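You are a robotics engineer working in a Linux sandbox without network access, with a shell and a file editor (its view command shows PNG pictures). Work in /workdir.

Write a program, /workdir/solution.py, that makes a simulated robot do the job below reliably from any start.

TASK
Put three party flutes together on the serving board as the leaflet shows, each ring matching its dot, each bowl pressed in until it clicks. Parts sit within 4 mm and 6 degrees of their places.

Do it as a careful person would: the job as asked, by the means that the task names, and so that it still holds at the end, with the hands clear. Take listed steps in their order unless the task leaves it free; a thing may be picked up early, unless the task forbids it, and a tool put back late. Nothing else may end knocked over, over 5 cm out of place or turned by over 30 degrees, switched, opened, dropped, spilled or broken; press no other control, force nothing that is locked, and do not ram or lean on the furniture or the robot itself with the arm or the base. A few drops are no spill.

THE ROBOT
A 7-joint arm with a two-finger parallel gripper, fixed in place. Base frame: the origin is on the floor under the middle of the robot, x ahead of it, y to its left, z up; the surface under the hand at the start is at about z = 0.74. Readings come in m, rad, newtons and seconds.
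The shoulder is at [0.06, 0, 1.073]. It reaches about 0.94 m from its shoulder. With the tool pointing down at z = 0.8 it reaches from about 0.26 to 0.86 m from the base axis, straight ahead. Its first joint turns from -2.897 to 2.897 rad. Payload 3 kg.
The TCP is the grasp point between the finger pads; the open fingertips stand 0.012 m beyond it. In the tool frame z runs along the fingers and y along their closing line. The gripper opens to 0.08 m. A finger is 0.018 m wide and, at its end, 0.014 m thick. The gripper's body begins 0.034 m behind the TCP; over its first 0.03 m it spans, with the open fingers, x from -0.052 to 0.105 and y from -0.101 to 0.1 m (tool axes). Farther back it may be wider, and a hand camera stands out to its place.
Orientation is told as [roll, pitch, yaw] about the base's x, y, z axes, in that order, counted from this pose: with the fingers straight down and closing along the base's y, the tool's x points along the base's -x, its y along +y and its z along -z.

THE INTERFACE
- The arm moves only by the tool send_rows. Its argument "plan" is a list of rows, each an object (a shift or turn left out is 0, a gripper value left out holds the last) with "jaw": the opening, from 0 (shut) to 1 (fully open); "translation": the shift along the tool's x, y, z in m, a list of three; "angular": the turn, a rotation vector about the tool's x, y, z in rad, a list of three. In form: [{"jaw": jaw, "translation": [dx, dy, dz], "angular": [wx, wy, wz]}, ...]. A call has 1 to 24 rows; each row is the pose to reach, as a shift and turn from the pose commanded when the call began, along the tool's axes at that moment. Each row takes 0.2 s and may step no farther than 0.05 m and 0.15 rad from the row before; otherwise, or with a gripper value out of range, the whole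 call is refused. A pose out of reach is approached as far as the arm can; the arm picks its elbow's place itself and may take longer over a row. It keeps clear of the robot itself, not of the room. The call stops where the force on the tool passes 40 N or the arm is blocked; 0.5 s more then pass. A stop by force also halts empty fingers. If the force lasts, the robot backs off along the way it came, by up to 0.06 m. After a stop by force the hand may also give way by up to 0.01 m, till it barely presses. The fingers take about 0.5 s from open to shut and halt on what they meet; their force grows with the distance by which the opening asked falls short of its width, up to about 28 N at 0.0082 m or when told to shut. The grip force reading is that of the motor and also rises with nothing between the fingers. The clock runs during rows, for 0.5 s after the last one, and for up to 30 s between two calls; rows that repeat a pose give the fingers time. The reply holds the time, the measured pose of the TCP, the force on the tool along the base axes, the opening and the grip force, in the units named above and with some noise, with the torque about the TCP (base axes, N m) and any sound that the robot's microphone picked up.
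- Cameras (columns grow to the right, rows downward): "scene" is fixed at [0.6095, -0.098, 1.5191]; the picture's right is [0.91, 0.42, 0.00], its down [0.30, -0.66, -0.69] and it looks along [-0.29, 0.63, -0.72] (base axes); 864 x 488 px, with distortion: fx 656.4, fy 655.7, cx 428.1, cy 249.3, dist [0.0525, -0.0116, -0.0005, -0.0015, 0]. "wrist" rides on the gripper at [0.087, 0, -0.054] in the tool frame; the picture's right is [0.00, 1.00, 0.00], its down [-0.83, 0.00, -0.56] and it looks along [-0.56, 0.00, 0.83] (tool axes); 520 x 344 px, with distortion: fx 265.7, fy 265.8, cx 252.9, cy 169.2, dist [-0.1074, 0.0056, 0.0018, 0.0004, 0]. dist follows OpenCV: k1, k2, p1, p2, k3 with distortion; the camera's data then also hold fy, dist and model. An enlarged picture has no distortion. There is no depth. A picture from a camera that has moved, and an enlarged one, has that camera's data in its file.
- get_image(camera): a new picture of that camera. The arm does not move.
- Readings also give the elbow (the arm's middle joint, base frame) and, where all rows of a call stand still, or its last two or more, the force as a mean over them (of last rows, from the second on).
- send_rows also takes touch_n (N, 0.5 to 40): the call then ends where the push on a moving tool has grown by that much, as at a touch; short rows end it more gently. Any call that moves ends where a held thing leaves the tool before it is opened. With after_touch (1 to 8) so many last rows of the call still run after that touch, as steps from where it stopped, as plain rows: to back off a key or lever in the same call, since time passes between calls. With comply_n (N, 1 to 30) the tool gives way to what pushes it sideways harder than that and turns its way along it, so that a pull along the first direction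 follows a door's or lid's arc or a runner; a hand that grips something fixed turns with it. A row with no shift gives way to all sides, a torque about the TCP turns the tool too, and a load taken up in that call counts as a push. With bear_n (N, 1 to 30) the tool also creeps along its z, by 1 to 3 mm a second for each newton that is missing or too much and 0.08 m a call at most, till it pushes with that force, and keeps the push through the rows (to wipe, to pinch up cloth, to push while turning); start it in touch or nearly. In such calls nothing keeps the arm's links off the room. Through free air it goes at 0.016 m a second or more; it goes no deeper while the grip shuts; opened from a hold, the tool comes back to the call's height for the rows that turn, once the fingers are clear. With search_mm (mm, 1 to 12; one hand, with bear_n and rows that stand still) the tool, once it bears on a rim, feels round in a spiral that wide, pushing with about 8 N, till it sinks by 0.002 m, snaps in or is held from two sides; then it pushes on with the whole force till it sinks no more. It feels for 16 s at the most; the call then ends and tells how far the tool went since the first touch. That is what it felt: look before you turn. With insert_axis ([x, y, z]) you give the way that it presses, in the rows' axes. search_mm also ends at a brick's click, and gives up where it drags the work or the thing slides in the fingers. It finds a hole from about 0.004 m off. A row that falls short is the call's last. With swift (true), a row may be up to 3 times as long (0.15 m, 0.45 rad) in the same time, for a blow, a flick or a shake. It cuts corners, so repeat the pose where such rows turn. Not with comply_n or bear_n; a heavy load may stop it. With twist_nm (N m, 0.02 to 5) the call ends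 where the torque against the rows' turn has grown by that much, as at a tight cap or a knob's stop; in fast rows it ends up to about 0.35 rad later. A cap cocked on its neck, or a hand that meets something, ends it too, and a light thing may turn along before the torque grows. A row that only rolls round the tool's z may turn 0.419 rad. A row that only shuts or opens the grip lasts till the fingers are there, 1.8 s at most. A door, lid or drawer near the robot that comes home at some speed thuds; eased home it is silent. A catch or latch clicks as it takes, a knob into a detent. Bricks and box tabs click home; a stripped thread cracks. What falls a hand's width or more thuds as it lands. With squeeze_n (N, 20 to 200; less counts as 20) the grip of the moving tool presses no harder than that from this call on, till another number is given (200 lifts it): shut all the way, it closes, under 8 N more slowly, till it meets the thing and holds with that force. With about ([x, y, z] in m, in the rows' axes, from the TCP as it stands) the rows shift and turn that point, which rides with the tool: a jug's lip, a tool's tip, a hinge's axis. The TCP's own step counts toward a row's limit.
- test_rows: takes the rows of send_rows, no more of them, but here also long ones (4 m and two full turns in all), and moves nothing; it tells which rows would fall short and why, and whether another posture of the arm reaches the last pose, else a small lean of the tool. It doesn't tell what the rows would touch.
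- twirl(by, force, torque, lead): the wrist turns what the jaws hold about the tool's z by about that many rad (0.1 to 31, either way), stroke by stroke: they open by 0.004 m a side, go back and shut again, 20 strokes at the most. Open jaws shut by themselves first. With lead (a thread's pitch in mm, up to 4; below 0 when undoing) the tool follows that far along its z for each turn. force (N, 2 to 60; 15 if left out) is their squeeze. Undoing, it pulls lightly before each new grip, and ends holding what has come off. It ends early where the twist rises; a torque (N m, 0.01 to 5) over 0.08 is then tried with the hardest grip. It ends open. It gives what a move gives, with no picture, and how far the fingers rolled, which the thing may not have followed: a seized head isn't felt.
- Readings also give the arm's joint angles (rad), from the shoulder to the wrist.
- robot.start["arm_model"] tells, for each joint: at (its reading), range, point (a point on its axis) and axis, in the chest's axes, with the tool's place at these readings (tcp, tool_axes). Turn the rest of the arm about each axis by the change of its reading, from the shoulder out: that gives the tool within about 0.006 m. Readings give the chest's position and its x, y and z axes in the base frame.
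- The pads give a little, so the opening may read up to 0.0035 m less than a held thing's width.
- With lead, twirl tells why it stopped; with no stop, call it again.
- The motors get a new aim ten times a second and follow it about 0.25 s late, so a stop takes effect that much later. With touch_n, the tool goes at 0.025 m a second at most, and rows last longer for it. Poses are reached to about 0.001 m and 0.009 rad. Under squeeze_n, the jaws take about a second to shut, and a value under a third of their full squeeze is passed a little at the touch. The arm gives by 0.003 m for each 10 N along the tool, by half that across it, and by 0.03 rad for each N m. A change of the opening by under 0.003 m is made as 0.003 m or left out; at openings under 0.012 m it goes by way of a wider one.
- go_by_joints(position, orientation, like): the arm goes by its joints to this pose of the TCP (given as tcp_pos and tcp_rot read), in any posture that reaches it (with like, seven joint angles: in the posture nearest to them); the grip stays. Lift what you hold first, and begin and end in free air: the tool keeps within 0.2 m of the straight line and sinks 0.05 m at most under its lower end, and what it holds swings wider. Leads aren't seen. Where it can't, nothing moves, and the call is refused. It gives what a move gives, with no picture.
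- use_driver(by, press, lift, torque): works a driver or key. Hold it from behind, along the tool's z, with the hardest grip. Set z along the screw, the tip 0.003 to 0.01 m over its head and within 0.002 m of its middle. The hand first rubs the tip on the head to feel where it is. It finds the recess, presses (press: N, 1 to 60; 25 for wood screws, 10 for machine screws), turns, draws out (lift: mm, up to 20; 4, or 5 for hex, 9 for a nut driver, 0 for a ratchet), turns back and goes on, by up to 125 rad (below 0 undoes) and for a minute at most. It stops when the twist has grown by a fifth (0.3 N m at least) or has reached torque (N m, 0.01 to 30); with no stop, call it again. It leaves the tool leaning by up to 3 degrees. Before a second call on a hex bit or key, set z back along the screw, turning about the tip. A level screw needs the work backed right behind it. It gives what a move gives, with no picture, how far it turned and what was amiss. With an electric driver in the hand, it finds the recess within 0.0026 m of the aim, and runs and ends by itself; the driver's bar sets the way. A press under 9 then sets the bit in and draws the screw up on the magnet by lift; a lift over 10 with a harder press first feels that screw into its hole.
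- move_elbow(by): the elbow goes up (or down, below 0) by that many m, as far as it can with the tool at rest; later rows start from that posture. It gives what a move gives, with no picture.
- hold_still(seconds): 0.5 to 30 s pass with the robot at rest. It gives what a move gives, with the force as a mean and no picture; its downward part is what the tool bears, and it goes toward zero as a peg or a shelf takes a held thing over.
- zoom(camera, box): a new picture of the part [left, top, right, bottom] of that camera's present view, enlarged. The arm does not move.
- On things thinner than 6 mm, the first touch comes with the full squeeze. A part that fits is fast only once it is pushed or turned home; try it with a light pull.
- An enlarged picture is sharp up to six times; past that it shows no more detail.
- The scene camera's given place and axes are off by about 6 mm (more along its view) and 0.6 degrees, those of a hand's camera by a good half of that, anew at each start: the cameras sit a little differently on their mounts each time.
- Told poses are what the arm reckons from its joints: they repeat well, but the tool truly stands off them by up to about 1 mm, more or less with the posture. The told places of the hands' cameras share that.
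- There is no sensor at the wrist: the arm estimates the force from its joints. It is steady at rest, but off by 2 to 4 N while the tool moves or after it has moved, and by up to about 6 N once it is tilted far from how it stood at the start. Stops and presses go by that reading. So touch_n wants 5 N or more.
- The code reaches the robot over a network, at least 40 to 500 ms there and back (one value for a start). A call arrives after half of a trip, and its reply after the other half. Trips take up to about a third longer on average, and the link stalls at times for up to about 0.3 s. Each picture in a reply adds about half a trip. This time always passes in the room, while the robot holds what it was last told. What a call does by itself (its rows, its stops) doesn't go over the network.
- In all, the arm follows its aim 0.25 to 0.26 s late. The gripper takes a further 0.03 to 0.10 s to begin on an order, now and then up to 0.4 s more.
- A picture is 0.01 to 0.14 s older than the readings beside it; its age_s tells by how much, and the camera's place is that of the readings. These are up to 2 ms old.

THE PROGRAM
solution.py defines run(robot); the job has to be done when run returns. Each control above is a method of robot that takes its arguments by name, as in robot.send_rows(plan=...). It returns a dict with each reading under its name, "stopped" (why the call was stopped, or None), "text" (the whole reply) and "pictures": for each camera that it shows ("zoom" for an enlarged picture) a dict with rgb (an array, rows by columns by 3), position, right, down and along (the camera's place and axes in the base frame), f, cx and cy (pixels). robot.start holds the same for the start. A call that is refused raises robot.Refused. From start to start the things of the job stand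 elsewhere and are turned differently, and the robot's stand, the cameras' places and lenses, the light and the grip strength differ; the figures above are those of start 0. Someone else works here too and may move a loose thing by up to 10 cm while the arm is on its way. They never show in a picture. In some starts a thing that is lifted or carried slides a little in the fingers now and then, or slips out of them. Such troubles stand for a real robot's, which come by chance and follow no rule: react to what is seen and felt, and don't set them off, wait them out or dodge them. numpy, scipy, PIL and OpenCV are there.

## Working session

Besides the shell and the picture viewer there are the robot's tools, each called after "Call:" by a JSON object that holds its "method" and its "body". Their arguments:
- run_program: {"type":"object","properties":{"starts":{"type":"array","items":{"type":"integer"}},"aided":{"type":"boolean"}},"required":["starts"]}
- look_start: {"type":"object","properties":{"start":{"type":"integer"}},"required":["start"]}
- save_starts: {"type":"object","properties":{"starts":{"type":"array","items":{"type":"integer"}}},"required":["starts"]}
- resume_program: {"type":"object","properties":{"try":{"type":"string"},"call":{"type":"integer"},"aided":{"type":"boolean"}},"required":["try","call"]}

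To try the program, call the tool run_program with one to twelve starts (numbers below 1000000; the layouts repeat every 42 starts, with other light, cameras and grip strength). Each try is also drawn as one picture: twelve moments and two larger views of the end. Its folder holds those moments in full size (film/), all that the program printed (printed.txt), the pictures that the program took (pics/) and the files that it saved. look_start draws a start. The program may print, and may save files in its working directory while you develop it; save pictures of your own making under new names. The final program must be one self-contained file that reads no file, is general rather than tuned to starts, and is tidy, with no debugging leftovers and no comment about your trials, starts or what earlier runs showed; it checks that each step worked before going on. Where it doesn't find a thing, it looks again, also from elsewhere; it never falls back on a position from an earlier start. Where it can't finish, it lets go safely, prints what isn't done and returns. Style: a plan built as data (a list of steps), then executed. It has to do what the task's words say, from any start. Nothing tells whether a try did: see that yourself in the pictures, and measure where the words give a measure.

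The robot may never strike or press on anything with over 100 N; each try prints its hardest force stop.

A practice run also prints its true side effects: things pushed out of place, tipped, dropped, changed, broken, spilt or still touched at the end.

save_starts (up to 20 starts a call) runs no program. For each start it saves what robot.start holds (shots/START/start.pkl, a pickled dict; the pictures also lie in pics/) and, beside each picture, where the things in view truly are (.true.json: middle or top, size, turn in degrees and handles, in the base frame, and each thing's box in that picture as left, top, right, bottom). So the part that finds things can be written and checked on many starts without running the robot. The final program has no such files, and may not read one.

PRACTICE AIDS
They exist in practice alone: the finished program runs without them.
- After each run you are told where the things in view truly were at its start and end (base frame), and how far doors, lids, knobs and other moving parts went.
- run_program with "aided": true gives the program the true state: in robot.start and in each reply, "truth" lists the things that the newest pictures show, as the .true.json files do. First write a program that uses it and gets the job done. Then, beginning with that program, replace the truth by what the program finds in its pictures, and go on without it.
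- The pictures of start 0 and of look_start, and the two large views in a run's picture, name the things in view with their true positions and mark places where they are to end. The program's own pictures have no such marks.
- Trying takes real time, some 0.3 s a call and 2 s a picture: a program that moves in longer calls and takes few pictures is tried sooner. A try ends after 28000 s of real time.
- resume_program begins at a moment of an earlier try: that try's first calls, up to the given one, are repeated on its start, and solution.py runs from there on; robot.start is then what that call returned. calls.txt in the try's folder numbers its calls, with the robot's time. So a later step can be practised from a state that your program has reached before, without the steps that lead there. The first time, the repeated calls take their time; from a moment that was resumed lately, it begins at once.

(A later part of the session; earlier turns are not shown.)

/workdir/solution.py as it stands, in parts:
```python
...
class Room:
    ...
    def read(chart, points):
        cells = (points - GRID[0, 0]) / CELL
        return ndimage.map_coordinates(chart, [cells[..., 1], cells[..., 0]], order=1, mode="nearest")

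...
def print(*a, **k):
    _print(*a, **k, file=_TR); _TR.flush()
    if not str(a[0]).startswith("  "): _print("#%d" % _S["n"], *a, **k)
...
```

```bash
cd /workdir && cat src/e_plan.py src/f_hand.py
```

```text
# ---------------------------------------------------------------- planning moves

LOW_LEVELS, HIGH_LEVELS = (0.03, 0.065, 0.12), (0.21, 0.26, 0.33)      # heights of passage over the table
SWERVES = np.stack(np.meshgrid(*[0.02 * np.arange(-12, 13)] * 2, [0.0]), axis=-1)[:, :, 0]


@dataclass
class Option:
    """One way to do something: the pose to arrive at, then those to visit in straight lines."""
    cost: float
    poses: list
    part: Thing = None
    grip: Thing = None


@dataclass
class Route:
    """Up, across and down. The crossing is a list of poses or, where the posture changes, of joint angles."""
    option: Option
    rise: list
    crossing: list
    by_joints: bool
    descent: list


def sight(point, yaw, elevation, distance):
    """The pose from which the wrist camera looks at a point."""
    axes = turn(yaw * UP) @ FINGERS_DOWN @ turn([0, elevation + LENS_SLANT - np.pi / 2, 0])
    along = axes @ [-np.sin(LENS_SLANT), 0, np.cos(LENS_SLANT)]
    return Pose(point - distance * along - axes @ LENS, axes)


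def holding(grip, thing, axes):
    """The pose, turned least from the given axes, in which a thing held as grip stands where thing does."""
    axes = least_turn(axes @ grip.axis, thing.axis) @ axes
    return Pose(thing.base - axes @ grip.base, axes)


def all_round(grip, thing, count):
    axes = least_turn(grip.axis, thing.axis)
    return [holding(grip, thing, turn(spin * thing.axis) @ axes) for spin in full_circle(count)]


def through(poses):
    return [pose for a, b in zip(poses, poses[1:]) for pose in a.line_to(b, 0.03)]


def blend(start, end, step):
    """Evenly spaced postures that lead from one to another."""
    return list(np.linspace(start, end, int(np.abs((end - start) / step).max()) + 2)[1:])


def crowding(gaps):
    return np.exp(-gaps / 0.008).sum() if gaps.min() > 0 else np.inf


class Planner:
    """Chooses among options from one posture of the arm, and finds the way there."""

    def __init__(self, arm, room, joints, opening, held):
        self.arm, self.room, self.joints, self.opening, self.held = arm, room, joints, opening, held
        self.sideroom = room.sideroom()

    def gaps(self, path, held=None):
        """The least room that is left along a path: to each thing around, and to the robot itself."""
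        rows = []
        for joints in path:
            hand = hand_balls(self.arm.tool(joints), self.opening, held)
            links = self.arm.balls(joints) + [0, 0, 0, 0.008]
            rows.append(np.r_[self.room.gaps(np.vstack([hand, links])), self.arm.own_gap(joints, hand)])
        return np.min(rows, axis=0)

    def strain(self, joints):
        """How awkward postures are, and how far from the present one."""
        return (3 * np.exp(-self.arm.leeway(joints) / 0.15).sum(-1) + 0.2 * joints[..., 2] ** 2
                + np.minimum(joints[..., 1] + 0.3, 0) ** 2 + 0.08 * np.linalg.norm(joints - self.joints, axis=-1))

    def cost_of(self, joints, poses):
        """What it costs to go from a posture straight through poses; infinite if that fails."""
        steps = through([self.arm.tool(joints)] + poses)
        path = self.arm.follow(joints, steps)
        return crowding(self.gaps(path)) + self.strain(np.array(path)).max() if len(path) == len(steps) else np.inf

    def ranked(self, options):
        """Options with a posture for each, the cheapest first; each is worked out only as far as needed."""
        ticket = itertools.count()
        queue = [(option.cost, next(ticket), "hand", option, None) for option in options]
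        heapq.heapify(queue)
        while queue:
            cost, _, stage, option, joints = heapq.heappop(queue)
            if cost == np.inf:
                return
            if stage == "hand":
                gaps = np.min([self.room.gaps(hand_balls(pose, self.opening)) for pose in option.poses], axis=0)
                heapq.heappush(queue, (cost + crowding(gaps), next(ticket), "posture", option, None))
            elif stage == "posture":
                postures, taken = self.arm.postures(option.poses[0]), []
                for joints in postures[np.argsort(self.strain(postures))]:
                    if len(taken) < 5 and all(np.abs(joints - other).max() > 0.35 for other in taken):
                        taken.append(joints)
                        heapq.heappush(queue, (cost + self.strain(joints), next(ticket), "arm", option, joints))
            elif stage == "arm":
                total = option.cost + self.cost_of(joints, option.poses)
                heapq.heappush(queue, (total, next(ticket), "ready", option, joints))
            else:
                yield cost, option, joints

    def lowest(self, pose):
        balls = hand_balls(pose, self.opening, self.held)
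        return (balls[:, 2] - balls[:, 3]).min() - self.room.table

    def climb(self, joints, level):
        """The postures on the way straight up till nothing of the hand is below a level."""
        pose = self.arm.tool(joints)
        rise = level - self.lowest(pose)
        return [joints] + (self.arm.follow(joints, pose.line_to(pose.shifted(rise * UP), 0.03)) if rise > 0 else [])

    def tolls(self, joints, lift):
        """For each swerve of a posture, how bad it is to be there: near things, out of reach or off the table."""
        pose, forearm = self.arm.tool(joints).shifted(lift), self.arm.balls(joints)[-9:] + np.r_[lift, 0]
        balls = np.vstack([hand_balls(pose, self.opening, self.held)[::-5], forearm])
        gaps = self.sideroom(balls, SWERVES).min(-1)
        stretch = np.linalg.norm(forearm[3, :3] + SWERVES - self.arm.points[0], axis=-1)
        brink = self.room.read(self.room.to_brink, pose.place + SWERVES) if self.held else np.inf
        return (40 * np.exp(-gaps.clip(0) / 0.01) + 200 * (np.abs(stretch - 0.51) - 0.17).clip(0)
                + 3 * np.exp(-brink / 0.05) + np.linalg.norm(SWERVES, axis=-1))

    def passage(self, start, end):
        """Poses on an even slope from one posture to another that swerve round things, and postures near them."""
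        sweep = [start] * 9 + blend(start, end, np.repeat([0.035, 0.07], [4, 3])) + [end] * 8
        poses = [self.arm.tool(joints) for joints in sweep]
        lows = np.array([self.lowest(pose) for pose in poses])
        lifts = np.outer(np.linspace(lows[0], lows[-1], len(lows)) - lows, UP)
        stepping = 0.15 * np.hypot(*np.mgrid[-1:2, -1:2])
        totals = [np.where(SWERVES.any(-1), 1e9, 0)]
        for joints, lift in zip(sweep[1:-1], lifts[1:-1]):
            cheapest = ndimage.grey_erosion(totals[-1], structure=-stepping, mode="nearest")
            totals.append(cheapest + self.tolls(joints, lift))
        swerves = [np.zeros(3)]
        for total in totals[::-1]:
            steps = np.linalg.norm(SWERVES - swerves[-1], axis=-1) / 0.02
            swerves.append(SWERVES.reshape(-1, 3)[np.where(steps < 1.5, total + 0.15 * steps, np.inf).argmin()])
        swerves = ndimage.uniform_filter1d(np.array(swerves[::-1]), 3, axis=0)
        poses = [pose.shifted(shift) for pose, shift in zip(poses, (lifts + swerves)[:-1])] + poses[-1:]
        kept = [len(poses) - 1]
        for index in range(len(poses) - 2, -1, -1):
            if len(poses[index].line_to(poses[kept[0]], 0.012 if self.held else 0.025, 0.08)) > 1:
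                kept.insert(0, index)
        return [poses[index] for index in kept], [sweep[index] for index in kept]

    def route(self, option, goal, level, dearest):
        """The way to an option at a level: in rows if they end in a fair posture, else by joints to the goal."""
        arm = self.arm
        rise, top = self.climb(self.joints, level), self.climb(goal, level)[-1]
        poses, postures = self.passage(rise[-1], top)
        descent = poses[-1].line_to(option.poses[0], 0.03)
        needed = self.gaps([rise[-1], top], self.held) - 0.004
        if level < HIGH_LEVELS[-1]:        # the highest way may also lead out of a tight corner
            needed = needed.clip(0.002)
        for by_joints, margin in ((False, 0.012), (True, 0.02)):
            if by_joints:
                stops = [arm.follow(joints, [pose]) for joints, pose in zip(postures, poses)][::-4][::-1]
                if not all(stops):
                    continue
                crossing = [joints for joints, in stops]
                path = [joints for a, b in zip(rise[-1:] + crossing, crossing) for joints in blend(a, b, 0.06)]
            else:
                crossing, path = poses, arm.follow(rise[-1], poses)
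                if len(path) < len(poses):
                    continue
            down = arm.follow(path[-1], descent)
            if (np.all(self.gaps(path, self.held) > np.minimum(needed, margin))
                    and len(down) == len(descent) and self.gaps(down, self.held).min() > 0
                    and option.cost + self.cost_of(down[-1], option.poses) < dearest):
                return Route(option, [arm.tool(joints) for joints in rise[1:]], crossing, by_joints, descent)
        return None

    def best(self, options, shunned):
        """The route to the best option. A load is carried low; the empty hand passes over everything."""
        tried = list(shunned)
        for cost, option, goal in self.ranked(options):
            if len(tried) > len(shunned) + 15:
                break
            if all(np.abs(goal - other).max() > 0.3 for other in tried):
                tried.append(goal)
                for level in LOW_LEVELS + HIGH_LEVELS if self.held else HIGH_LEVELS:
                    route = self.route(option, goal, level, cost + 0.6)
                    if route:
                        return route
        return None


# ---------------------------------------------------------------- working the robot

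TOUCH, KNOCK, HARDEST_PRESS = 7, 14, 34
LIGHT_SQUEEZE, FULL_SQUEEZE = 20, 100


class Hand:
    """Moves the robot and keeps track of its pose, of what it holds and of what it hears."""

    def __init__(self, robot):
        self.robot, self.arm = robot, Arm(robot.start)
        self.mounts = {"wrist": np.zeros(6), "scene": np.zeros(6)}
        self.held = None                   # the held part in the tool frame
        self.sounds, self.stops = [], 0
        self.take(robot.start)
        self.aim = self.pose

    def take(self, reply):
        """Note the readings of a reply."""
        self.pose = Pose(np.array(reply["tcp_pos"]),
                         Rotation.from_euler("xyz", reply["tcp_rot"]).as_matrix() @ FINGERS_DOWN)
        self.joints, self.force = np.array(reply["joint angles"]), np.array(reply["ft_force"])
        self.opening = reply["grip_width"]
        if reply.get("heard"):
            self.sounds.append(str(reply["heard"]))

    @property
    def load(self):
        """The held part in the base frame."""
        return self.held and self.held.moved(self.pose)

    def hold(self, part):
        """Note where a part is in the fingers, which keep it midway between them."""
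        held = part.moved(self.pose.inverse())
        self.held = replace(held, base=held.base * [1, 0, 1], axis=unit(held.axis * [1, 0, 1]))

    def view_of(self, picture, camera):
        """A view in which the robot itself is masked out."""
        view = View(picture, self.mounts[camera])
        boxes = [self.pose.out(list(itertools.product(*box))) for box in hand_boxes(self.opening)]
        wrist = np.column_stack([self.pose.out(WRIST[:, :3]), WRIST[:, 3]])
        column = [np.r_[self.arm.points[0] - drop * UP, 0.11] for drop in (0, 0.1, 0.2, 0.3)]
        view.hide(boxes, np.vstack([wrist, self.arm.balls(self.joints), column]))
        return view

    def look(self, camera="wrist"):
        return self.view_of(self.robot.get_image(camera=camera)["pictures"][camera], camera)

    def send(self, poses, opening=None, **settings):
        """Go through poses; tell whether the last one was reached without a stop."""
        poses = [pose for a, b in zip([self.aim] + poses, poses) for pose in a.line_to(b, 0.048, 0.145)]
        jaw = {} if opening is None else {"jaw": float(np.clip(opening / OPEN, 0, 1))}
        for first in range(0, len(poses), 24):
            batch = poses[first:first + 24]
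            rows = [{"translation": self.aim.into(pose.place).tolist(),
                     "angular": turn_vector(self.aim.axes.T @ pose.axes).tolist(), **jaw} for pose in batch]
            if not self.arrive(self.robot.send_rows(plan=rows, **settings), batch[-1]):
                return False
        return True

    def arrive(self, reply, goal):
        """Tell whether a move reached its goal, after making sure that its load is still there."""
        least = max(self.opening / 2, SHUT)
        self.take(reply)
        reached = not reply["stopped"] and "out of reach" not in reply["text"]
        self.aim = goal if reached else self.pose
        if self.held and (self.opening < least or "left the tool" in str(reply["stopped"])):
            raise Setback(self.slipped())
        return reached

    def slipped(self):
        """Feel what has become of a load that has slipped, and tell it: a bowl may be caught by its stem."""
        part = self.held
        self.take(self.robot.hold_still(seconds=1.0))
        if self.opening < SHUT:
            self.release()
            return f"the {part.kind} left the fingers"
        if part.kind == "bowl" and self.opening < part.shape.radius:
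            self.held = replace(part, base=part.at(-STEM - part.base @ part.axis))
        return f"the {part.kind} slid in the fingers"

    def go(self, poses, opening=None, **settings):
        if not self.send(poses, opening, **settings):
            self.stops += 1
            self.wait()
            raise Setback("the arm was stopped on its way")

    def creep(self, poses):
        """Go slowly, and come back a little from anything that is met."""
        start = self.aim
        if not self.send(poses, touch_n=KNOCK):
            self.send(self.aim.line_to(start, 0.01)[:1])
            raise Setback("the hand met something on its way")

    def wait(self):
        self.send([self.aim] * 2)

    def swing(self, path):
        """Go by joints through postures that lie close together; tell whether each was reached."""
        for joints in path:
            goal = self.arm.tool(joints)
            with warnings.catch_warnings():
                warnings.simplefilter("ignore")        # a level tool's roll and yaw are one and the same
                angles = Rotation.from_matrix(goal.axes @ FINGERS_DOWN).as_euler("xyz")
            try:
                reached = self.arrive(self.robot.go_by_joints(
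                    position=goal.place.tolist(), orientation=angles.tolist(), like=joints.tolist()), goal)
            except self.robot.Refused:
                reached = self.send([goal])
            if not reached or np.abs(self.arm.balls(self.joints) - self.arm.balls(joints)).max() > 0.06:
                self.wait()
                return False
        return True

    def shift(self, by, stride=0.03, **settings):
        return self.send(self.aim.line_to(self.aim.shifted(by), stride), **settings)

    def settle(self, goal, lead=np.zeros(3), within=0.0004):
        """Go to a nearby pose and work off what is left, judged at a point given in the tool frame."""
        for attempt in range(4):
            spin = goal.axes @ self.pose.axes.T if attempt == 0 else np.eye(3)
            now, wanted = self.pose.out(lead), goal.out(lead)
            if attempt and np.linalg.norm(wanted - now) < within:
                return
            self.creep(self.aim.line_to(Pose(wanted + spin @ (self.aim.place - now), spin @ self.aim.axes), 0.02))

    def grip(self, opening, squeeze=FULL_SQUEEZE):
        """Move the fingers, and again if a stop by force has halted them."""
        for _ in range(3):
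            if self.send([self.aim], opening, squeeze_n=squeeze):
                return

    def clasp(self, width):
        """Ease the fingers onto a thing of this width before they squeeze it."""
        self.grip(width + 0.003)
        self.grip(width - 0.0015, LIGHT_SQUEEZE)
        self.grip(0.0)

    def release(self, by=0.016):
        self.held = None
        self.grip(self.opening + by)
```

```bash
cd /workdir && head -c 29000 src/g_job.py
```

```text
# ---------------------------------------------------------------- the job

SIDE_GRIP_HEIGHT = 0.055                   # leaves the hand clear of the table and, upside down, of the board
TRIES, MOST_STOPS = 8, 4

# Where to feel for a hole, ahead and aside of where it should be, in units of the play that it leaves.
PECKS = [(0, 0)] + [radius * heading(first + sixth * np.pi / 3)[:2]
                    for radius, first in ((1, 0), (2, 0), (1.73, np.pi / 6)) for sixth in (0, 3, 1, 4, 2, 5)]
PLAY = {"foot": 0.0017, "ring": 0.0025, "bowl": 0.0025}


def grip_on(part, height, lean, ahead=0.002):
    """The part in the tool frame, with this height of its axis between the pads."""
    axis = np.array([np.sin(lean), 0, -np.cos(lean)])
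    return replace(part, base=ahead * UP - height * axis, axis=axis)


def grips(part, makeshift):
    """The ways to hold a part, each with its cost. A makeshift grip only serves to stand it up elsewhere."""
    leans, slants = (0, 0.25, -0.25, 0.5, -0.45, 0.65, 0.8, 0.95), (0, 0.2, -0.2, 0.4, -0.4, 0.7, -0.7)
    if not makeshift:
        if part.kind == "bowl":
            return [(0.0, grip_on(part, SIDE_GRIP_HEIGHT, np.pi / 2))]
        heights = [0.023 if part.kind == "foot" else 0.002 + 0.01 * np.cos(lean) + 0.009 * abs(np.sin(lean))
                   for lean in leans]
        return [(abs(lean), grip_on(part, height, lean)) for height, lean in zip(heights, leans)]
    if part.kind == "foot":
        return [(abs(slant), grip_on(part, 0.021, side * 1.3 + slant, 0.0065)) for side in (-1, 1) for slant in slants]
    if part.kind == "ring":
        return [(abs(slant), grip_on(part, part.shape.waist, 1.4 + slant)) for slant in slants]
    if part.standing:
        return [(abs(lean), grip_on(part, 0.138, lean)) for lean in leans]
    return [(abs(slant), grip_on(part, height, np.pi / 2 + slant))
            for height in (0.03, 0.07, STEM) for slant in slants]


def opening_for(grip):
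    by_stem = grip.kind == "foot" or np.linalg.norm(grip.base) > 0.1
    return 0.04 if by_stem else 0.05 if grip.kind == "ring" else OPEN


def sideways(grip):
    return grip.kind == "bowl" and grip.axis[0] > 0.95 and abs(grip.base[0] + SIDE_GRIP_HEIGHT) < 0.025


def stand_off(pose, grip):
    """The pose before a grasp from which the wrist camera shows the whole part."""
    return pose.shifted(pose.axes @ [0.025 if sideways(grip) else 0, 0, -0.055])


def visit(grip, pose, hover):
    """The poses for setting a part down: over its seat, nearly in it, and away from it."""
    level = sideways(grip)
    away = [pose.shifted(rise * UP - 0.06 * pose.axes[:, 2]) for rise in ((0.01, 0.1) if level else (0,))]
    return [pose.shifted((hover + 0.012) * UP), pose.shifted((0.002 if level else 0) * UP)] + away


class Job:
    """The steps of the job."""

    def __init__(self, robot):
        self.hand = Hand(robot)
        self.mishaps = Setback, robot.Refused, ValueError, cv2.error     # the last two where a fit breaks down
        pictures = robot.start["pictures"]
        scene = self.hand.view_of(pictures["scene"], "scene") if "scene" in pictures else self.hand.look("scene")
        self.room = Room(scene)
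        board = find_board(scene, self.room.table + Board.SIZE[2])
        if board:
            self.room.centre = (self.room.centre + board.frame.place) / 2
        self.clicked = set()
        self.lost = []                     # sorts of which the last search left some missing
        self.shunned = []                  # postures that the arm failed to reach
        self.inspected = None              # what stood on the board when it was last looked over
        self.board_known = False

    # ---- getting about

    def planner(self, opening):
        return Planner(self.hand.arm, self.room, self.hand.joints, opening, self.hand.held)

    def plan(self, options, opening=None):
        opening = self.hand.opening + 0.016 if self.hand.held else opening or OPEN
        return self.planner(opening).best(options, self.shunned)

    def rise_to(self, level):
        hand = self.hand
        hand.send([hand.arm.tool(joints) for joints in self.planner(hand.opening).climb(hand.joints, level)[1:]])

    def cross(self, route):
        """Go up and across to over the end of a route."""
        self.hand.go(route.rise)
        if not route.by_joints:
            self.hand.go(route.crossing, None if self.hand.held else OPEN)
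        elif not self.hand.swing(route.crossing):
            self.shunned = self.shunned[-2:] + self.hand.arm.follow(route.crossing[-1], route.descent)[-1:]
            raise Setback("the arm did not reach its posture")

    def descend(self, route, opening=None):
        """Come down at the end of a route, slowly where the hand is low, and come to rest."""
        hand = self.hand
        high = [pose for pose in route.descent
                if hand_balls(pose, hand.opening, hand.held)[:, 2].min() > self.room.table + 0.06]
        hand.go(high + (high[-1:] or [hand.aim]), opening)
        hand.creep(route.descent[len(high):])

    def look_at(self, point, aside=0.0, elevation=1.25, distance=0.4):
        """A wrist picture of a point from about this direction, or None where the arm finds no such place."""
        options = [Option(abs(yaw) + 2 * abs(tilt) + 5 * abs(step),
                          [sight(point, bearing(point) + aside + yaw, elevation + tilt, distance + step)])
                   for yaw in (0, -0.3, 0.3, -0.7, 0.7) for tilt in (0, -0.2, 0.2, -0.4)
                   for step in (0, -0.05, 0.05, 0.1, 0.17)]
        route = self.plan(options)
        if route is None:
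            return None
        self.cross(route)
        self.descend(route, None if self.hand.held else OPEN)
        return self.hand.look()

    # ---- finding things

    def sweep(self):
        """Wrist pictures of the table: the middle of the work first, then farther out and from other sides."""
        middle = bearing(self.room.centre)
        side = 1 if bearing(self.hand.pose.place) > middle else -1
        for angle, reach, aside in ((0.5, 0.66, 0), (0, 0.66, 0), (-0.5, 0.66, 0), (-0.3, 0.75, -0.8),
                                    (-0.3, 0.75, 0.8), (0.3, 0.75, 0.8), (0.3, 0.75, -0.8),
                                    (0.95, 0.7, 0), (0, 0.45, 0), (-0.95, 0.7, 0)):
            view = self.look_at(reach * heading(middle + side * angle) + self.room.table * UP, aside, 1.3, 0.5)
            if view:
                yield view

    def survey(self):
        """Find the board and the parts, map the free table and put the cameras' told places right."""
        room, views = self.room, []
        for view in self.sweep():
            views.append(view)
            room.board = room.board or find_board(view, room.table + Board.SIZE[2])
            room.observe(view)
            room.chart(view)
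            if len(views) >= 3 and room.board and not room.missing(None):
                break
        if not room.board:
            raise Setback("the serving board was not found")
        room.measure_room()
        self.calibrate_wrist(views)
        self.calibrate_scene()
        self.board_known = True
        for view in views:
            view.remount(self.hand.mounts["wrist"])
            room.observe(view)
        room.observe(self.hand.look("scene"), fixed=True)
        for view in views:
            room.chart(view)
        room.measure_room()

    def calibrate_wrist(self, overviews):
        """Fit the wrist camera's mount, the board and the table's height to views of the dots from near and far."""
        room, views, boards = self.room, [], []
        for aside, elevation, distance in ((-1.3, 1.1, 0.36), (0, 0.95, 0.2), (1.4, 1.35, 0.22), (2.8, 1.0, 0.22)):
            view = self.look_at(room.board.frame.place, aside, elevation, distance)
            board = view and find_board(view, room.table + Board.SIZE[2])
            if view:
                room.observe(view)
                room.chart(view)
            if board:
                if boards and np.linalg.norm(board.frame.place - boards[-1].frame.place) > 0.025:
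                    room.board = board
                    raise Setback("the board moved")
                room.board = board
                views.append(view)
                boards.append(board)
        if len(views) < 2:
            raise Setback("the board's dots were not seen from enough sides")
        sightings = [(view, find_board(view, room.table + Board.SIZE[2])) for view in overviews]
        views += [view for view, board in sightings
                  if board and np.linalg.norm(board.frame.place - room.board.frame.place) < 0.025][:3]

        def build(values):
            self.hand.mounts["wrist"] = values[:6] * [0.004, 0.004, 0.007, 0.007, 0.007, 0.01]
            for view in views:
                view.remount(self.hand.mounts["wrist"])
            return boards[0].nudged(values[6:9] * [0.01, 0.01, 0.0002], 0.1 * values[9])

        board = build(adjust(views, lambda values: build(values).dots, 10, (0.02, 0.01, 0.004, 0.002)))
        if np.mean([view.support(dot) for view in views for dot in board.dots]) < 0.75:
            self.hand.mounts["wrist"] = np.zeros(6)
            raise Setback("the views of the board do not agree")
        room.board, room.table = board, board.frame.place[2] - Board.SIZE[2]

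    def calibrate_scene(self):
        """Turn the scene camera's told axes so that it shows the things where the wrist camera found them."""
        room, view = self.room, self.hand.look("scene")
        margin, votes = 24, 0
        for colour in TINTS:
            expected = view.cover([thing for thing in room.loose + room.board.dots if thing.colour == colour])
            seen = np.pad(view.mask(colour), margin).astype(np.float32)
            votes = votes + cv2.matchTemplate(seen, expected.astype(np.float32), cv2.TM_CCORR) / (expected.sum() + 50)
        right, down = (np.array(cv2.minMaxLoc(votes)[3]) - margin) / view.focal
        rough = self.hand.mounts["scene"] + [0, 0, 0, down, -right, 0]

        def build(values):
            self.hand.mounts["scene"] = rough + values * 0.003
            view.remount(self.hand.mounts["scene"])
            return room.loose + room.board.dots

        build(adjust([view], build, 6, (0.006, 0.003)))

    def inspect_board(self):
        """Look at the board from over its dots: where it lies now, and whether all that was put on it still is."""
        room = self.room
        over_dots = bearing(room.board.frame.axes[:, 1]) - bearing(room.board.frame.place)
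        near = (self.look_at(room.board.frame.place, over_dots + aside, 1.3, 0.36) for aside in (0, 1.2, -1.2))
        for view in itertools.chain(filter(None, near), self.sweep()):
            boards = filter(None, [fit_board([view], room.board), find_board(view, room.table + Board.SIZE[2])])
            board = next((board for board in boards if board.colours == room.board.colours
                          and np.median([view.support(dot) for dot in board.dots]) > 0.6), None)
            if not board:
                continue
            moved = np.linalg.norm(board.corners() - room.board.corners(), axis=1).max()
            room.board = board if moved > 0.003 else room.board
            if moved > 0.12:
                return self.inspect_board()
            for step in itertools.product(("bowl", "ring", "foot"), COLOURS):
                verdict = self.sits(view, step)
                if verdict is not None:
                    room.seated = room.seated | {step} if verdict else room.seated - {step}
            self.clicked &= room.seated
            room.observe(view, self.hand.load)
            room.measure_room()
            self.board_known, self.inspected = True, set(room.seated)
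            return
        raise Setback("the serving board was not found")

    def sits(self, view, step):
        """True where a view shows a part in its place, False where it shows the place empty, else None."""
        seat = self.room.board.seat(*step)
        before = [thing for thing in self.room.seats + self.room.loose + [self.hand.load]
                  if thing and view.depth(thing.middle) < view.depth(seat.middle) - 0.002]
        whole = view.cover([seat])
        shown = (whole & ~view.hidden & ~view.cover(before, 0.001)) > 0
        if not shown.sum() > 0.3 * whole.sum() > 20:
            return None
        if view.mask(seat.colour)[shown].mean() < 0.15:
            return False
        seen = fit([view], seat, STANDING) if seat.kind == "ring" else match(view, seat, SEATED)[0]
        return True if seen.agrees_with(seat) and view.support(seen) > 0.3 else None

    def examine(self, sort, place):
        """Find a part that may lie anyhow near a place, from two sides."""
        room, views, rays = self.room, [], []
        known = room.loose + room.seats + room.board.dots
        for aside in (0.9, -0.9, 0.0):
            view = self.look_at(place, aside, 1.05, 0.3) if len(views) < 2 else None
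            pixels = list(room.suspects(view, sort, known)) if view else []
            if pixels:
                room.chart(view)
                views.append(view)
                rays.append(unit(view.rays(min(pixels, key=lambda p: np.linalg.norm(p - view.project(place))))))
        if len(views) < 2:
            return None
        across = [np.eye(3) - np.outer(ray, ray) for ray in rays]
        middle = np.linalg.pinv(sum(across)) @ sum(a @ view.camera.place for a, view in zip(across, views))
        axes = [UP, -UP] + [np.cos(rise) * heading(angle) + np.sin(rise) * UP
                            for rise in (-0.6, 0, 0.5, 1.0) for angle in full_circle(20)]
        guesses = [Thing(*sort, middle - SHAPES[sort[0]].waist * axis, axis) for axis in axes]

        def overlap(thing):
            return sum((2.0 * view.mask(thing.colour)[view.cover([thing]) > view.hidden] - 1).sum() for view in views)

        def support(thing):
            return np.mean([view.support(thing) for view in views])

        fits = [fit(views, guess, ANYHOW, reaches=(0.02, 0.01, 0.005, 0.002))
                for guess in sorted(guesses, key=overlap)[-6:]]
        thing = max(filter(room.bears, fits), key=lambda thing: support(thing) + 0.02 * thing.axis[2], default=None)
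        if thing is None:
            return None
        if thing.kind == "ring" and thing.axis[2] < 0:
            thing = replace(thing, base=thing.at(thing.shape.length), axis=-thing.axis)
        resting = room.at_rest(thing)
        resting = fit(views, resting, STANDING if resting.standing else LYING)
        if support(resting) > support(thing) - 0.12 and room.bears(resting, 0.002):
            thing = resting
        return thing if support(thing) > 0.45 else None

    def search(self, sorts):
        """Look for missing parts: first around the hand, then all over the table."""
        room, tried = self.room, []
        below = np.r_[self.hand.pose.place[:2], room.table]
        for view in itertools.chain(filter(None, [self.look_at(below, 0, 1.3, 0.45)]), self.sweep()):
            room.observe(view)
            for sort in sorts:
                pixels = room.suspects(view, sort, room.loose + room.seats + room.board.dots)
                for place in [view.on_level(pixel, room.table + 0.02) for pixel in pixels]:
                    fresh = all(other != sort or np.linalg.norm(place - spot) > 0.04 for other, spot in tried)
                    if fresh and sort in room.missing(None) and room.read(room.to_clutter, place[None]) > -0.01:
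                        tried.append((sort, place))
                        thing = self.examine(sort, place)
                        if thing:
                            room.enter(thing)
            if not set(sorts) & set(room.missing(None)):
                break
        else:
            room.mistaken.clear()
        room.measure_room()

    def watch(self, wrist=True):
        """Take note of anything that has been moved; tell whether there is."""
        room, scene = self.room, self.hand.look("scene")
        changed = room.observe(scene, self.hand.load, fixed=True)
        if room.gone(scene, room.board.dots, fixed=True):
            room.in_scene -= set(room.board.dots)
            self.board_known = False
            raise Setback("the board seems to have moved")
        if wrist:
            changed |= room.observe(self.hand.look(), self.hand.load)
        return changed

    # ---- picking up and putting down

    def fitness(self, grip, seat, absent=()):
        """What it will cost to put a part that is held like this onto its seat, once the absent things are gone."""
        room = copy(self.room)
        room.loose = [thing for thing in room.loose if thing not in absent]
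        planner = Planner(self.hand.arm, room, self.hand.joints, opening_for(grip) - 0.005, grip)
        options = [Option(0.0, visit(grip, pose, 0.02)) for pose in all_round(grip, seat, 16)]
        return next((min(cost, 6) for cost, _, _ in planner.ranked(options)), 6)

    def obstacles(self, seat):
        """The fewest loose bowls that have to go so that the hand gets at a seat with ease."""
        def cost(absent):
            return min(self.fitness(grip, seat, absent) for _, grip in grips(seat, makeshift=False))

        bowls, now = [thing for thing in self.room.loose if thing.kind == "bowl"], cost(())
        groups = [list(group) for count in (1, 2, 3) for group in itertools.combinations(bowls, count)]
        return next((group for group in groups if now > 3 and cost(group) < now - 1.5), [])

    def pick(self, parts, ways):
        """Take up the handiest of these parts in one of these ways; tell whether any could be got at."""
        hand, room = self.hand, self.room
        options = [Option(cost + 0.4 * (1 + pose.axes[2, 2]), [stand_off(pose, grip), pose], part, grip)
                   for part in parts for cost, grip in ways
                   for pose in all_round(grip, part, 48 if sideways(grip) else 24)]
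        opening = max(opening_for(grip) for _, grip in ways)
        route = self.plan(options, opening)
        if route is None:
            return False
        part, grip = route.option.part, route.option.grip
        self.cross(route)
        if self.watch():
            raise Setback("something has been moved")
        room.forget(part)
        self.descend(route, opening)
        view = hand.look()
        seen = fit([view], part, STANDING if part.axis[2] == 1 else LYING)
        room.remember(seen)
        if view.support(seen) < 0.5:
            room.forget(seen)
            if (view.presence(part) or 0) > 0.5:
                room.mistaken.append(part)
            raise Setback(f"the {part.kind} is not as it was seen")
        if np.linalg.norm(seen.middle - part.middle) > 0.008:
            raise Setback(f"the {part.kind} is not where it was seen")
        part, _ = match(view, seen, NEARBY)
        goal = holding(grip, part, route.option.poses[-1].axes)
        hand.creep(hand.aim.line_to(goal.shifted(0.002 * UP), 0.02))
        hand.settle(goal, within=0.0007)
        hand.clasp(part.shape.width(-grip.base @ grip.axis))
        room.forget(seen)
        if hand.opening < 0.006:
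            raise Setback(f"the fingers missed the {part.kind}")
        hand.hold(part)
        return True

    def fetch(self, seat):
        """Take up a part for this seat, first one that has strayed or stands in the way."""
        room = self.room
        if room.missing(None) not in ([], self.lost) or not room.parts(seat.sort):
            seated = set(room.seated)
            self.search(room.missing(None))
            self.lost = room.missing(None)
            if room.seated != seated:
                raise Setback("a part has turned up in its place")
        parts = room.parts(seat.sort)
        if not parts:
            self.board_known = False
            raise Setback(f"no {seat.colour} {seat.kind} was found")
        obstacles = self.obstacles(seat)
        if obstacles and seat.kind != "bowl" and self.make_room(obstacles):
            raise Setback("a part had to be put elsewhere first")
        strays = sorted((part for part in parts if room.board.distance(part.base) < 0.005 or not part.standing),
                        key=lambda part: room.board.distance(part.middle))
        groups = [[part] for part in strays] + [
            [part for part in parts if part not in strays and (part in obstacles) == first] for first in (True, False)]
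        ways = grips(seat, makeshift=False)
        ways = [(cost + (len(ways) > 1 and self.fitness(grip, seat)), grip) for cost, grip in ways]
        for group in filter(None, groups):
            if self.pick(group, ways):
                return
            if self.make_room(group):
                raise Setback("a part had to be put elsewhere first")
        for part in parts:
            room.forget(part)
        room.mistaken += parts
        raise Setback(f"the {seat.kind} cannot be got at")

    def make_room(self, parts):
        """Stand one of these parts, or a neighbour that is in the way, on a free spot; tell whether that was done."""
        gaps = {thing: min(np.linalg.norm(thing.base - part.base) for part in parts)
                for thing in self.room.loose if thing.kind == "bowl" or not thing.standing}
        for thing in sorted((thing for thing in gaps if gaps[thing] < 0.16), key=gaps.get):
            for _, ways in itertools.groupby(grips(thing, makeshift=True), lambda way: opening_for(way[1])):
                if self.pick([thing], list(ways)):
                    self.put_aside()
                    return True
        return False

    def check_grip(self):
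        """See how the part sits in the fingers now: it may have slid along, or even swung round."""
        hand = self.hand
        view, load, across = hand.look(), hand.load, hand.pose.axes[:, 1]
        frame = Pose(hand.pose.place, np.column_stack([np.cross(across, load.axis), across, load.axis]))
        (slid, fair), (swung, better) = (match(view, load, freedom, frame) for freedom in (SLID[load.kind], SWUNG))
        clearly = better > (1.18 if load.kind == "bowl" else 1.4) * fair
        seen = swung if clearly and angle_between(swung.axis, load.axis) > 0.05 else slid
        if view.likeness(load) > view.likeness(seen) + 0.6:
            seen = load
        if view.likeness(seen) < 0.75 and (seen.kind == "bowl" or not seen.agrees_with(load)):
            self.lay_down()
            raise Setback(f"the {load.kind} was not seen to sit well in the fingers")
        hand.hold(seen)

    def carry(self, seats, hover):
        """Bring the held part over the handiest of these seats, given with their costs; return that seat."""
        hand = self.hand
        for _ in range(3):
            route = self.plan([Option(cost, visit(hand.held, pose, hover), seat) for cost, seat in seats
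                               for pose in all_round(hand.held, seat, 16 if cost else 48)])
            if route is None:
                return None
            self.cross(route)
            if self.watch(wrist=False):
                continue
            self.descend(route)
            self.check_grip()
            seat = route.option.part
            poses = visit(hand.held, holding(hand.held, seat, hand.pose.axes), hover)
            if self.planner(hand.opening + 0.016).cost_of(hand.joints, poses) < np.inf:
                self.line_up(seat, hover)
                return seat
        return None

    def line_up(self, seat, hover):
        """Hold the part exactly over a nearby seat."""
        hand = self.hand
        pose = holding(hand.held, seat, hand.pose.axes)
        hand.settle(pose.shifted(hover * UP), hand.held.at(seat.shape.length if seat.axis[2] < -0.9 else 0))

    def lower(self, seat, beyond):
        """Lower the held part onto its seat till it touches; return how far above the seat it ends."""
        hand = self.hand
        hand.shift((seat.base[2] - hand.load.base[2] - beyond) * UP, 0.003, touch_n=TOUCH)
        return hand.load.base[2] - seat.base[2]

    def let_go(self):
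        """Open the fingers, once more if a bowl clings to one, and draw back to where the part can be seen."""
        hand = self.hand
        part, level = hand.load, sideways(hand.held)
        hand.release()
        for _ in range(3 if level else 0):
            if abs(hand.pose.into(fit([hand.look()], part, STANDING).middle)[1]) < 0.0035:
                break
            self.board_known = False
            hand.clasp(2 * part.shape.radius)
            hand.release()
        hand.shift(-0.06 * hand.pose.axes[:, 2] + (0.01 if level else 0) * UP, 0.02)

    def handy_spots(self):
        """A few free spots for the held part, each with a cost that tells how hard it is to take up again there."""
        hand = self.hand
        (_, grip), *_ = grips(hand.held, makeshift=False)
        spots = [(0.1 * rank + self.fitness(grip, replace(grip, base=spot, axis=UP)), spot)
                 for rank, spot in enumerate(self.room.free_spots(hand.pose.place))]
        return sorted(spots, key=lambda pair: pair[0])[:4]

    def put_aside(self):
        """Put the held part on a free spot: upright, else lying or at a slant from which it falls upright."""
        hand, room, seats = self.hand, self.room, []
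        slants, drop = ((np.pi / 2,), 0.0) if hand.held.kind == "bowl" else ((0.5, 0.8, 1.0), 0.01)
        leanings = [(0, 0)] + list(itertools.product(slants, full_circle(8)))
        for (cost, spot), (slant, angle) in itertools.product(self.handy_spots(), leanings):
            seat = replace(hand.held, base=spot, axis=turn(slant * heading(angle)) @ UP)
            shift = np.r_[(spot - seat.middle)[:2], room.table + drop - np.vstack(seat.surface(24))[:, 2].min()]
            seats.append((cost + 5 * slant, replace(seat, base=spot + shift)))
        seat = self.carry(seats, 0.006)
        if not seat:
            return self.lay_down()
        self.lower(seat, drop + 0.012)
        self.let_go()
        room.remember(room.at_rest(seat))

    def lay_down(self):
        """Put the held part on a free spot by touch alone, however it sits in the fingers."""
        self.board_known = False
        self.rise_to(LOW_LEVELS[-1])
        route = self.plan([Option(cost, [Pose(spot + height * UP, turn(yaw * UP) @ FINGERS_DOWN)
                                         for height in (0.15, 0.025)])
                           for cost, spot in self.handy_spots() for yaw in full_circle(16)])
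        if route is None:
            raise Setback(f"there is no place to put the {self.hand.held.kind} down")
        self.cross(route)
        self.descend(route)
        self.unload()

    def unload(self):
        """Lower the held part till it touches whatever is below, and let go."""
        hand = self.hand
        hand.shift((self.room.table + 0.014 - hand.pose.place[2]) * UP, 0.002, touch_n=TOUCH)
        hand.release()
        hand.shift(-0.06 * hand.pose.axes[:, 2], 0.02)

    # ---- assembling

    def insert(self, step):
        """Put the held part into its place, and try again close by where it lands on an edge."""
        hand, (kind, _) = self.hand, step
        seat = self.room.board.seat(*step)
        depth = {"foot": Board.RECESS_DEPTH, "ring": SHAPES["foot"].length - RING_REST, "bowl": PIN_LENGTH}[kind]
        hover = depth + 0.005
        for count, (ahead, aside) in enumerate(PECKS if self.carry([(0, seat)], hover) else ()):
            across = hand.pose.axes[:, 1]
            offset = PLAY[kind] * (ahead * np.cross(across, UP) + aside * across)
            if count:
                self.line_up(replace(seat, base=seat.base + offset), hover)
            hand.sounds.clear()
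            height = self.lower(seat, 0.0 if kind == "ring" else 0.001)
            if kind == "ring" and 0.004 < height < depth - 0.004:          # over the foot's neck, but not yet down
                height = self.lower(seat, 0.0)
            if height > max(0.5 * depth, depth - 0.007):
                hand.shift(0.006 * UP)
            elif kind != "bowl" or self.press_in(step):
                return
            else:
                hand.shift(hover * UP)
                break
        self.put_aside()
        self.board_known = False
        raise Setback(f"the {kind} did not go into its place")

    def press(self, step, travel):
        """Push down in small steps till a click is heard, then ease off; return the greatest force."""
        hand = self.hand
        floor, forces = hand.pose.place[2] - travel, [hand.force[2]]
        while not hand.sounds and forces[-1] < HARDEST_PRESS and hand.pose.place[2] > floor and len(forces) < 15:
            hand.shift(-0.0015 * UP)
            forces.append(hand.force[2])
        if any(word in sound for sound in hand.sounds for word in ("snap", "click")):
            self.clicked.add(step)
        hand.shift(max(hand.pose.place[2] - hand.aim.place[2], 0) * UP)
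        return max(forces)

    
```

```bash
cd /workdir && tail -c +28990 src/g_job.py
```

```text
rces)

    def press_in(self, step):
        """Press the held bowl in; tell whether it clicked, or stands in the foot but slides in the fingers."""
        hand, seat = self.hand, self.room.board.seat(*step)
        force = self.press(step, hand.load.base[2] - seat.base[2] + 0.005)
        if step in self.clicked:
            return True
        self.board_known = False
        self.check_grip()
        aside = hand.load.at(seat.shape.length) - seat.at(seat.shape.length)
        return KNOCK < force < HARDEST_PRESS and np.linalg.norm(aside[:2]) < 0.0045

    def fit_part(self, kind, colour):
        """Put a foot, a ring or a bowl in its place at the dot of this colour."""
        hand, room, step = self.hand, self.room, (kind, colour)
        seat = room.board.seat(*step)
        if hand.held and (hand.held.sort != seat.sort or kind == "bowl" and not sideways(hand.held)):
            self.put_aside()
        if not hand.held:
            self.fetch(seat)
        self.insert(step)
        room.seated.add(step)
        self.let_go()
        if not self.sits(hand.look(), step):
            room.seated.discard(step)
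            self.board_known = False
            raise Setback(f"the {kind} was not seen in its place")

    def press_home(self, colour):
        """Press a bowl that has not clicked yet by its rim, from above."""
        hand, room, step = self.hand, self.room, ("bowl", colour)
        rim = room.board.seat(*step).base
        opening = 2 * SHAPES["bowl"].radius - 0.017
        route = self.plan([Option(0.0, [Pose(rim + 0.024 * UP, turn(yaw * UP) @ FINGERS_DOWN)])
                           for yaw in full_circle(24)], opening)
        if route is None:
            raise Setback("the bowl's rim cannot be got at")
        self.cross(route)
        self.descend(route, opening)
        hand.settle(route.option.poses[0])
        hand.sounds.clear()
        hand.shift(-0.016 * UP, 0.002, touch_n=TOUCH)
        self.press(step, 0.008)
        hand.shift(0.04 * UP)
        if step not in self.clicked:
            self.board_known = False
            raise Setback("the bowl did not click")

    def stand_clear(self):
        """Put down what is still held, on a free spot or else right below, and lift the hand clear of everything."""
        for put_down in (self.put_aside, self.unload):
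            with suppress(*self.mishaps):
                if self.hand.held:
                    put_down()
        with suppress(*self.mishaps):
            self.rise_to(HIGH_LEVELS[1])


@dataclass(frozen=True)
class Step:
    """A line of the plan: what to do, how to tell that it is done, and the flute that it belongs to."""
    name: str
    do: Callable
    done: Callable
    flute: str = None


def build_plan(job):
    room = job.room
    first, _, last = (np.linalg.norm(dot.base[:2]) for dot in room.board.dots)
    order = room.board.colours[::1 if first > last else -1]        # from the far end to the near one
    plan = [Step("look the board over", job.inspect_board, lambda: job.board_known)]
    for kind, colour in itertools.product(("foot", "ring", "bowl"), order):
        step = (kind, colour)
        plan.append(Step(f"put the {kind} at the {colour} dot", partial(job.fit_part, *step),
                         lambda step=step: step in room.seated, colour))
        if kind == "bowl":
            plan.append(Step(f"press the bowl at the {colour} dot till it clicks", partial(job.press_home, colour),
                             lambda step=step: step in job.clicked, colour))
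    return plan + [Step("look the flutes over", job.inspect_board, lambda: job.inspected == room.seated)]


def execute(job, plan):
    """Work on the first step that is not done, passing over a flute that keeps failing; return the steps left."""
    setbacks, fewest = Counter(), len(plan)
    while True:
        left = [step for step in plan if not step.done()]
        if len(left) < fewest:
            setbacks, fewest = Counter(), len(left)
        hopeless = {step.flute for step in left if setbacks[step] >= TRIES}
        step = next((step for step in left if step.flute not in hopeless), None)
        if step is None or None in hopeless or job.hand.stops >= MOST_STOPS:
            return left
        try:
            step.do()
        except job.mishaps as reason:
            setbacks[step] += 1
            print(f"{step.name}: {reason}")


def run(robot):
    job = Job(robot)
    left = execute(job, [Step("find the board and the parts", job.survey, lambda: job.board_known)])
    if not left:
        left = execute(job, build_plan(job))
    job.stand_clear()
    print("Not done: " + "; ".join(step.name for step in left) if left else "The three flutes are put together.")
```

```bash
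cd /workdir && sed -n 112,205p src/b_view.py; ./mk.sh final; rm -f trace.txt; awk 'length>120{print FILENAME": "FNR}' solution.py; python3 -m pyflakes solution.py 2>&1 | head; python3 - <<'E'
import ast,re
s=open('/workdir/solution.py').read()
t=ast.parse(s)
names=set()
for n in ast.walk(t):
    if isinstance(n,(ast.FunctionDef,ast.ClassDef)): names.add(n.name)
    if isinstance(n,ast.Name) and isinstance(n.ctx,ast.Store): names.add(n.id)
    if isinstance(n,ast.Attribute) and isinstance(n.ctx,ast.Store): names.add(n.attr)
    if isinstance(n,ast.alias): names.add(n.asname or n.name)
    if isinstance(n,ast.arg): names.add(n.arg)
print([n for n in names if len(re.findall(r'\b'+n+r'\b',s))<2])
print(re.findall(r'.*(?:open\(|truth|trial|print\().*',s))
E
```

```text
    def outlines(self, thing):
        return [self.project(loop) for loop in self.loops(thing)]

    def cover(self, things, grow=0.0):
        """The pixels that these things take up."""
        mask = np.zeros_like(self.hidden)
        for thing in things:
            if self.depth(thing.middle) > 0.03:
                for polygon in self.outlines(thing):
                    paint(mask, polygon, grow=np.ceil(grow * self.scale(thing.middle)))
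        return mask

    def presence(self, thing):
        """The share of a thing's picture that is not blank, or None where too little of it shows."""
        if self.shows(self.project(np.vstack(thing.surface(8)))).mean() < 0.7:
            return None
        covered = self.cover([thing]) > self.hidden
        if covered.sum() < 20:
            return None
        return np.mean((self.saturation[covered] > 0.1) | (self.value[covered] < 0.2))

    def trace(self, loops, count, creases=()):
        """Points spread along the common outline of loops and along creases, with their normals in the picture."""
        polygons = [self.project(loop) for loop in (*loops, *creases)]
        spacing = sum(cv2.arcLength(polygon.astype(np.float32), True) for polygon in polygons) / count
        points, normals = [], []
        for index, (loop, polygon) in enumerate(zip((*loops, *creases), polygons)):
            run_up = np.r_[0, np.cumsum(np.linalg.norm(np.roll(polygon, -1, axis=0) - polygon, axis=1))]
            marks = np.arange(0, run_up[-1] - 1e-6, spacing)
            spots = np.column_stack([np.interp(marks, run_up, np.r_[column, column[0]]) for column in loop.T])
            kept = (outside(polygons[:len(loops)], self.project(spots)) > -0.2) | (index >= len(loops))
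            points.append(spots[kept])
            normals.append(edge_normals(polygon)[np.searchsorted(run_up, marks[kept], "right") - 1])
        return np.vstack(points), np.vstack(normals)

    def rim(self, thing, count=140):
        """Pixels along a thing's expected outline, with their outward normals."""
        points, normals = self.trace(self.loops(thing), count)
        return self.project(points), normals

    @cached_property
    def grain(self):
        """How sharply the colour changes at each pixel, as a vector at twice the angle of that change."""
        slopes = 8 * (cv2.Scharr(self.rgb, -1, 1, 0) + 1j * cv2.Scharr(self.rgb, -1, 0, 1))
        grain = (slopes ** 2).sum(2) / ((np.abs(slopes) ** 2).sum(2) + 1) ** 0.75 * (1 - self.hidden)
        return np.dstack([grain.real, grain.imag]).astype(np.float32)

    def agreement(self, points, normals, blur):
        """For each row of points on a contour, how well they lie on edges that run the same way."""
        pixels = self.project(points).astype(np.float32)
        grain = cv2.remap(cv2.GaussianBlur(self.grain, (0, 0), blur), pixels, None, cv2.INTER_LINEAR)
        twice = (normals @ [1, 1j]) ** 2
        return (grain[..., 0] * twice.real + grain[..., 1] * twice.imag).mean(-1)

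    def tint(self, points, colour):
        """For each row of points, the share of those in view that show a colour."""
        layers = np.dstack([self.mask(colour, lax=True) & ~self.hidden, 1 - self.hidden])
        tinted, shown = cv2.remap(layers, self.project(points).astype(np.float32), None, cv2.INTER_NEAREST).sum(1).T
        return tinted / np.maximum(shown, 1)

    def edges(self, thing, reach):
        """Where the thing's colour ends near its expected outline, and how much of that outline shows."""
        pixels, normals = self.rim(thing)
        shown = self.shows(pixels)
        pixels, normals = pixels[shown], normals[shown]
        if len(pixels) < 8:
            return np.zeros((0, 2)), len(shown)
        span = max(reach * self.scale(thing.middle), 3.0)
        steps = np.arange(-span - 2, span + 2.1, 0.5)
        lines = pixels[:, None] + steps[:, None] * normals[:, None]
        tinted = self.sample(self.mask(thing.colour, lax=True), lines)
        colours = np.stack([self.sample(channel, lines) for channel in cv2.split(self.rgb)], axis=-1)
        contrast = np.linalg.norm(ndimage.gaussian_filter1d(colours, 1.0, axis=1, order=1), axis=-1)
        ending = -ndimage.gaussian_filter1d(tinted, 4.0, axis=1, order=1, mode="nearest")
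        fitting = (ending > 0.045) & self.shows(lines) & (np.abs(steps) <= span)
        merit = fitting * np.sqrt(contrast) * (np.abs(ending) / (1 + (steps / span) ** 2)) ** 0.3
        rows = np.flatnonzero(fitting.any(1))
        best = merit[rows].argmax(1)
        before, peak, after = (contrast[rows, best + k] for k in (-1, 0, 1))
        fine = np.clip(0.5 * (after - before) / np.maximum(2 * peak - before - after, 1e-6), -1.5, 1.5)
        return pixels[rows] + (steps[best] + 0.5 * fine)[:, None] * normals[rows], max(shown.sum(), 0.3 * len(shown))

    def misfit(self, thing, edges):
        """Distances of edge pixels from the thing's outline, in units of what a good fit leaves."""
        leeway = 0.0007 if thing.kind == "bowl" else 0.0003
        return outside(self.outlines(thing), edges) / max(0.5, leeway * self.scale(thing.middle))

    def support(self, thing):
        """The share of the thing's expected outline that the picture bears out."""
        edges, expected = self.edges(thing, 0.003)
        return np.sum(np.abs(self.misfit(thing, edges)) < 3) / expected

    def likeness(self, thing):
        """How well the picture bears out a thing, from 0 to 2: by its outline, and by the colour within."""
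built
python3.13: No module named pyflakes
[]
['        def residuals(trial):', '            things, slack = build(trial), reach / reaches[-1]', '            return np.concatenate([trial / slack] + [soften(view.misfit(things[index], edges) / slack)', '        def slopes(trial):', '            here = residuals(trial)', '            return np.column_stack([(residuals(trial + step) - here) / 1e-3 for step in 1e-3 * np.eye(count)])', "    This is finer than a fit to the thing's colour. A crowd of trial moves is bred from its best members", '    def moves(trials):', '        spins = Rotation.from_rotvec((trials * freedom)[:, 3:] @ frame.axes.T).as_matrix()', '        return frame.out((trials * freedom)[:, :3]) - spins @ frame.place, spins', '    trials = dice.normal(size=(2 * crowd, 6)) * dice.uniform(0, 1.5, (2 * crowd, 1))', '        shifts, spins = moves(trials)', '        order = np.argsort(-scores / np.prod(1 + trials ** 2, axis=1) ** 0.04)[:40]', '        a, b, c = trials[dice.choice(order, (3, crowd))]', '        trials = np.vstack([trials[order], a + 0.6 * (b - c) + 0.02 * blur * dice.normal(size=(crowd, 6))])', '            print(f"{step.name}: {reason}")', '    print("Not done: " + "; ".join(step.name for step in left) if left else "The three flutes are put together.")']
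```

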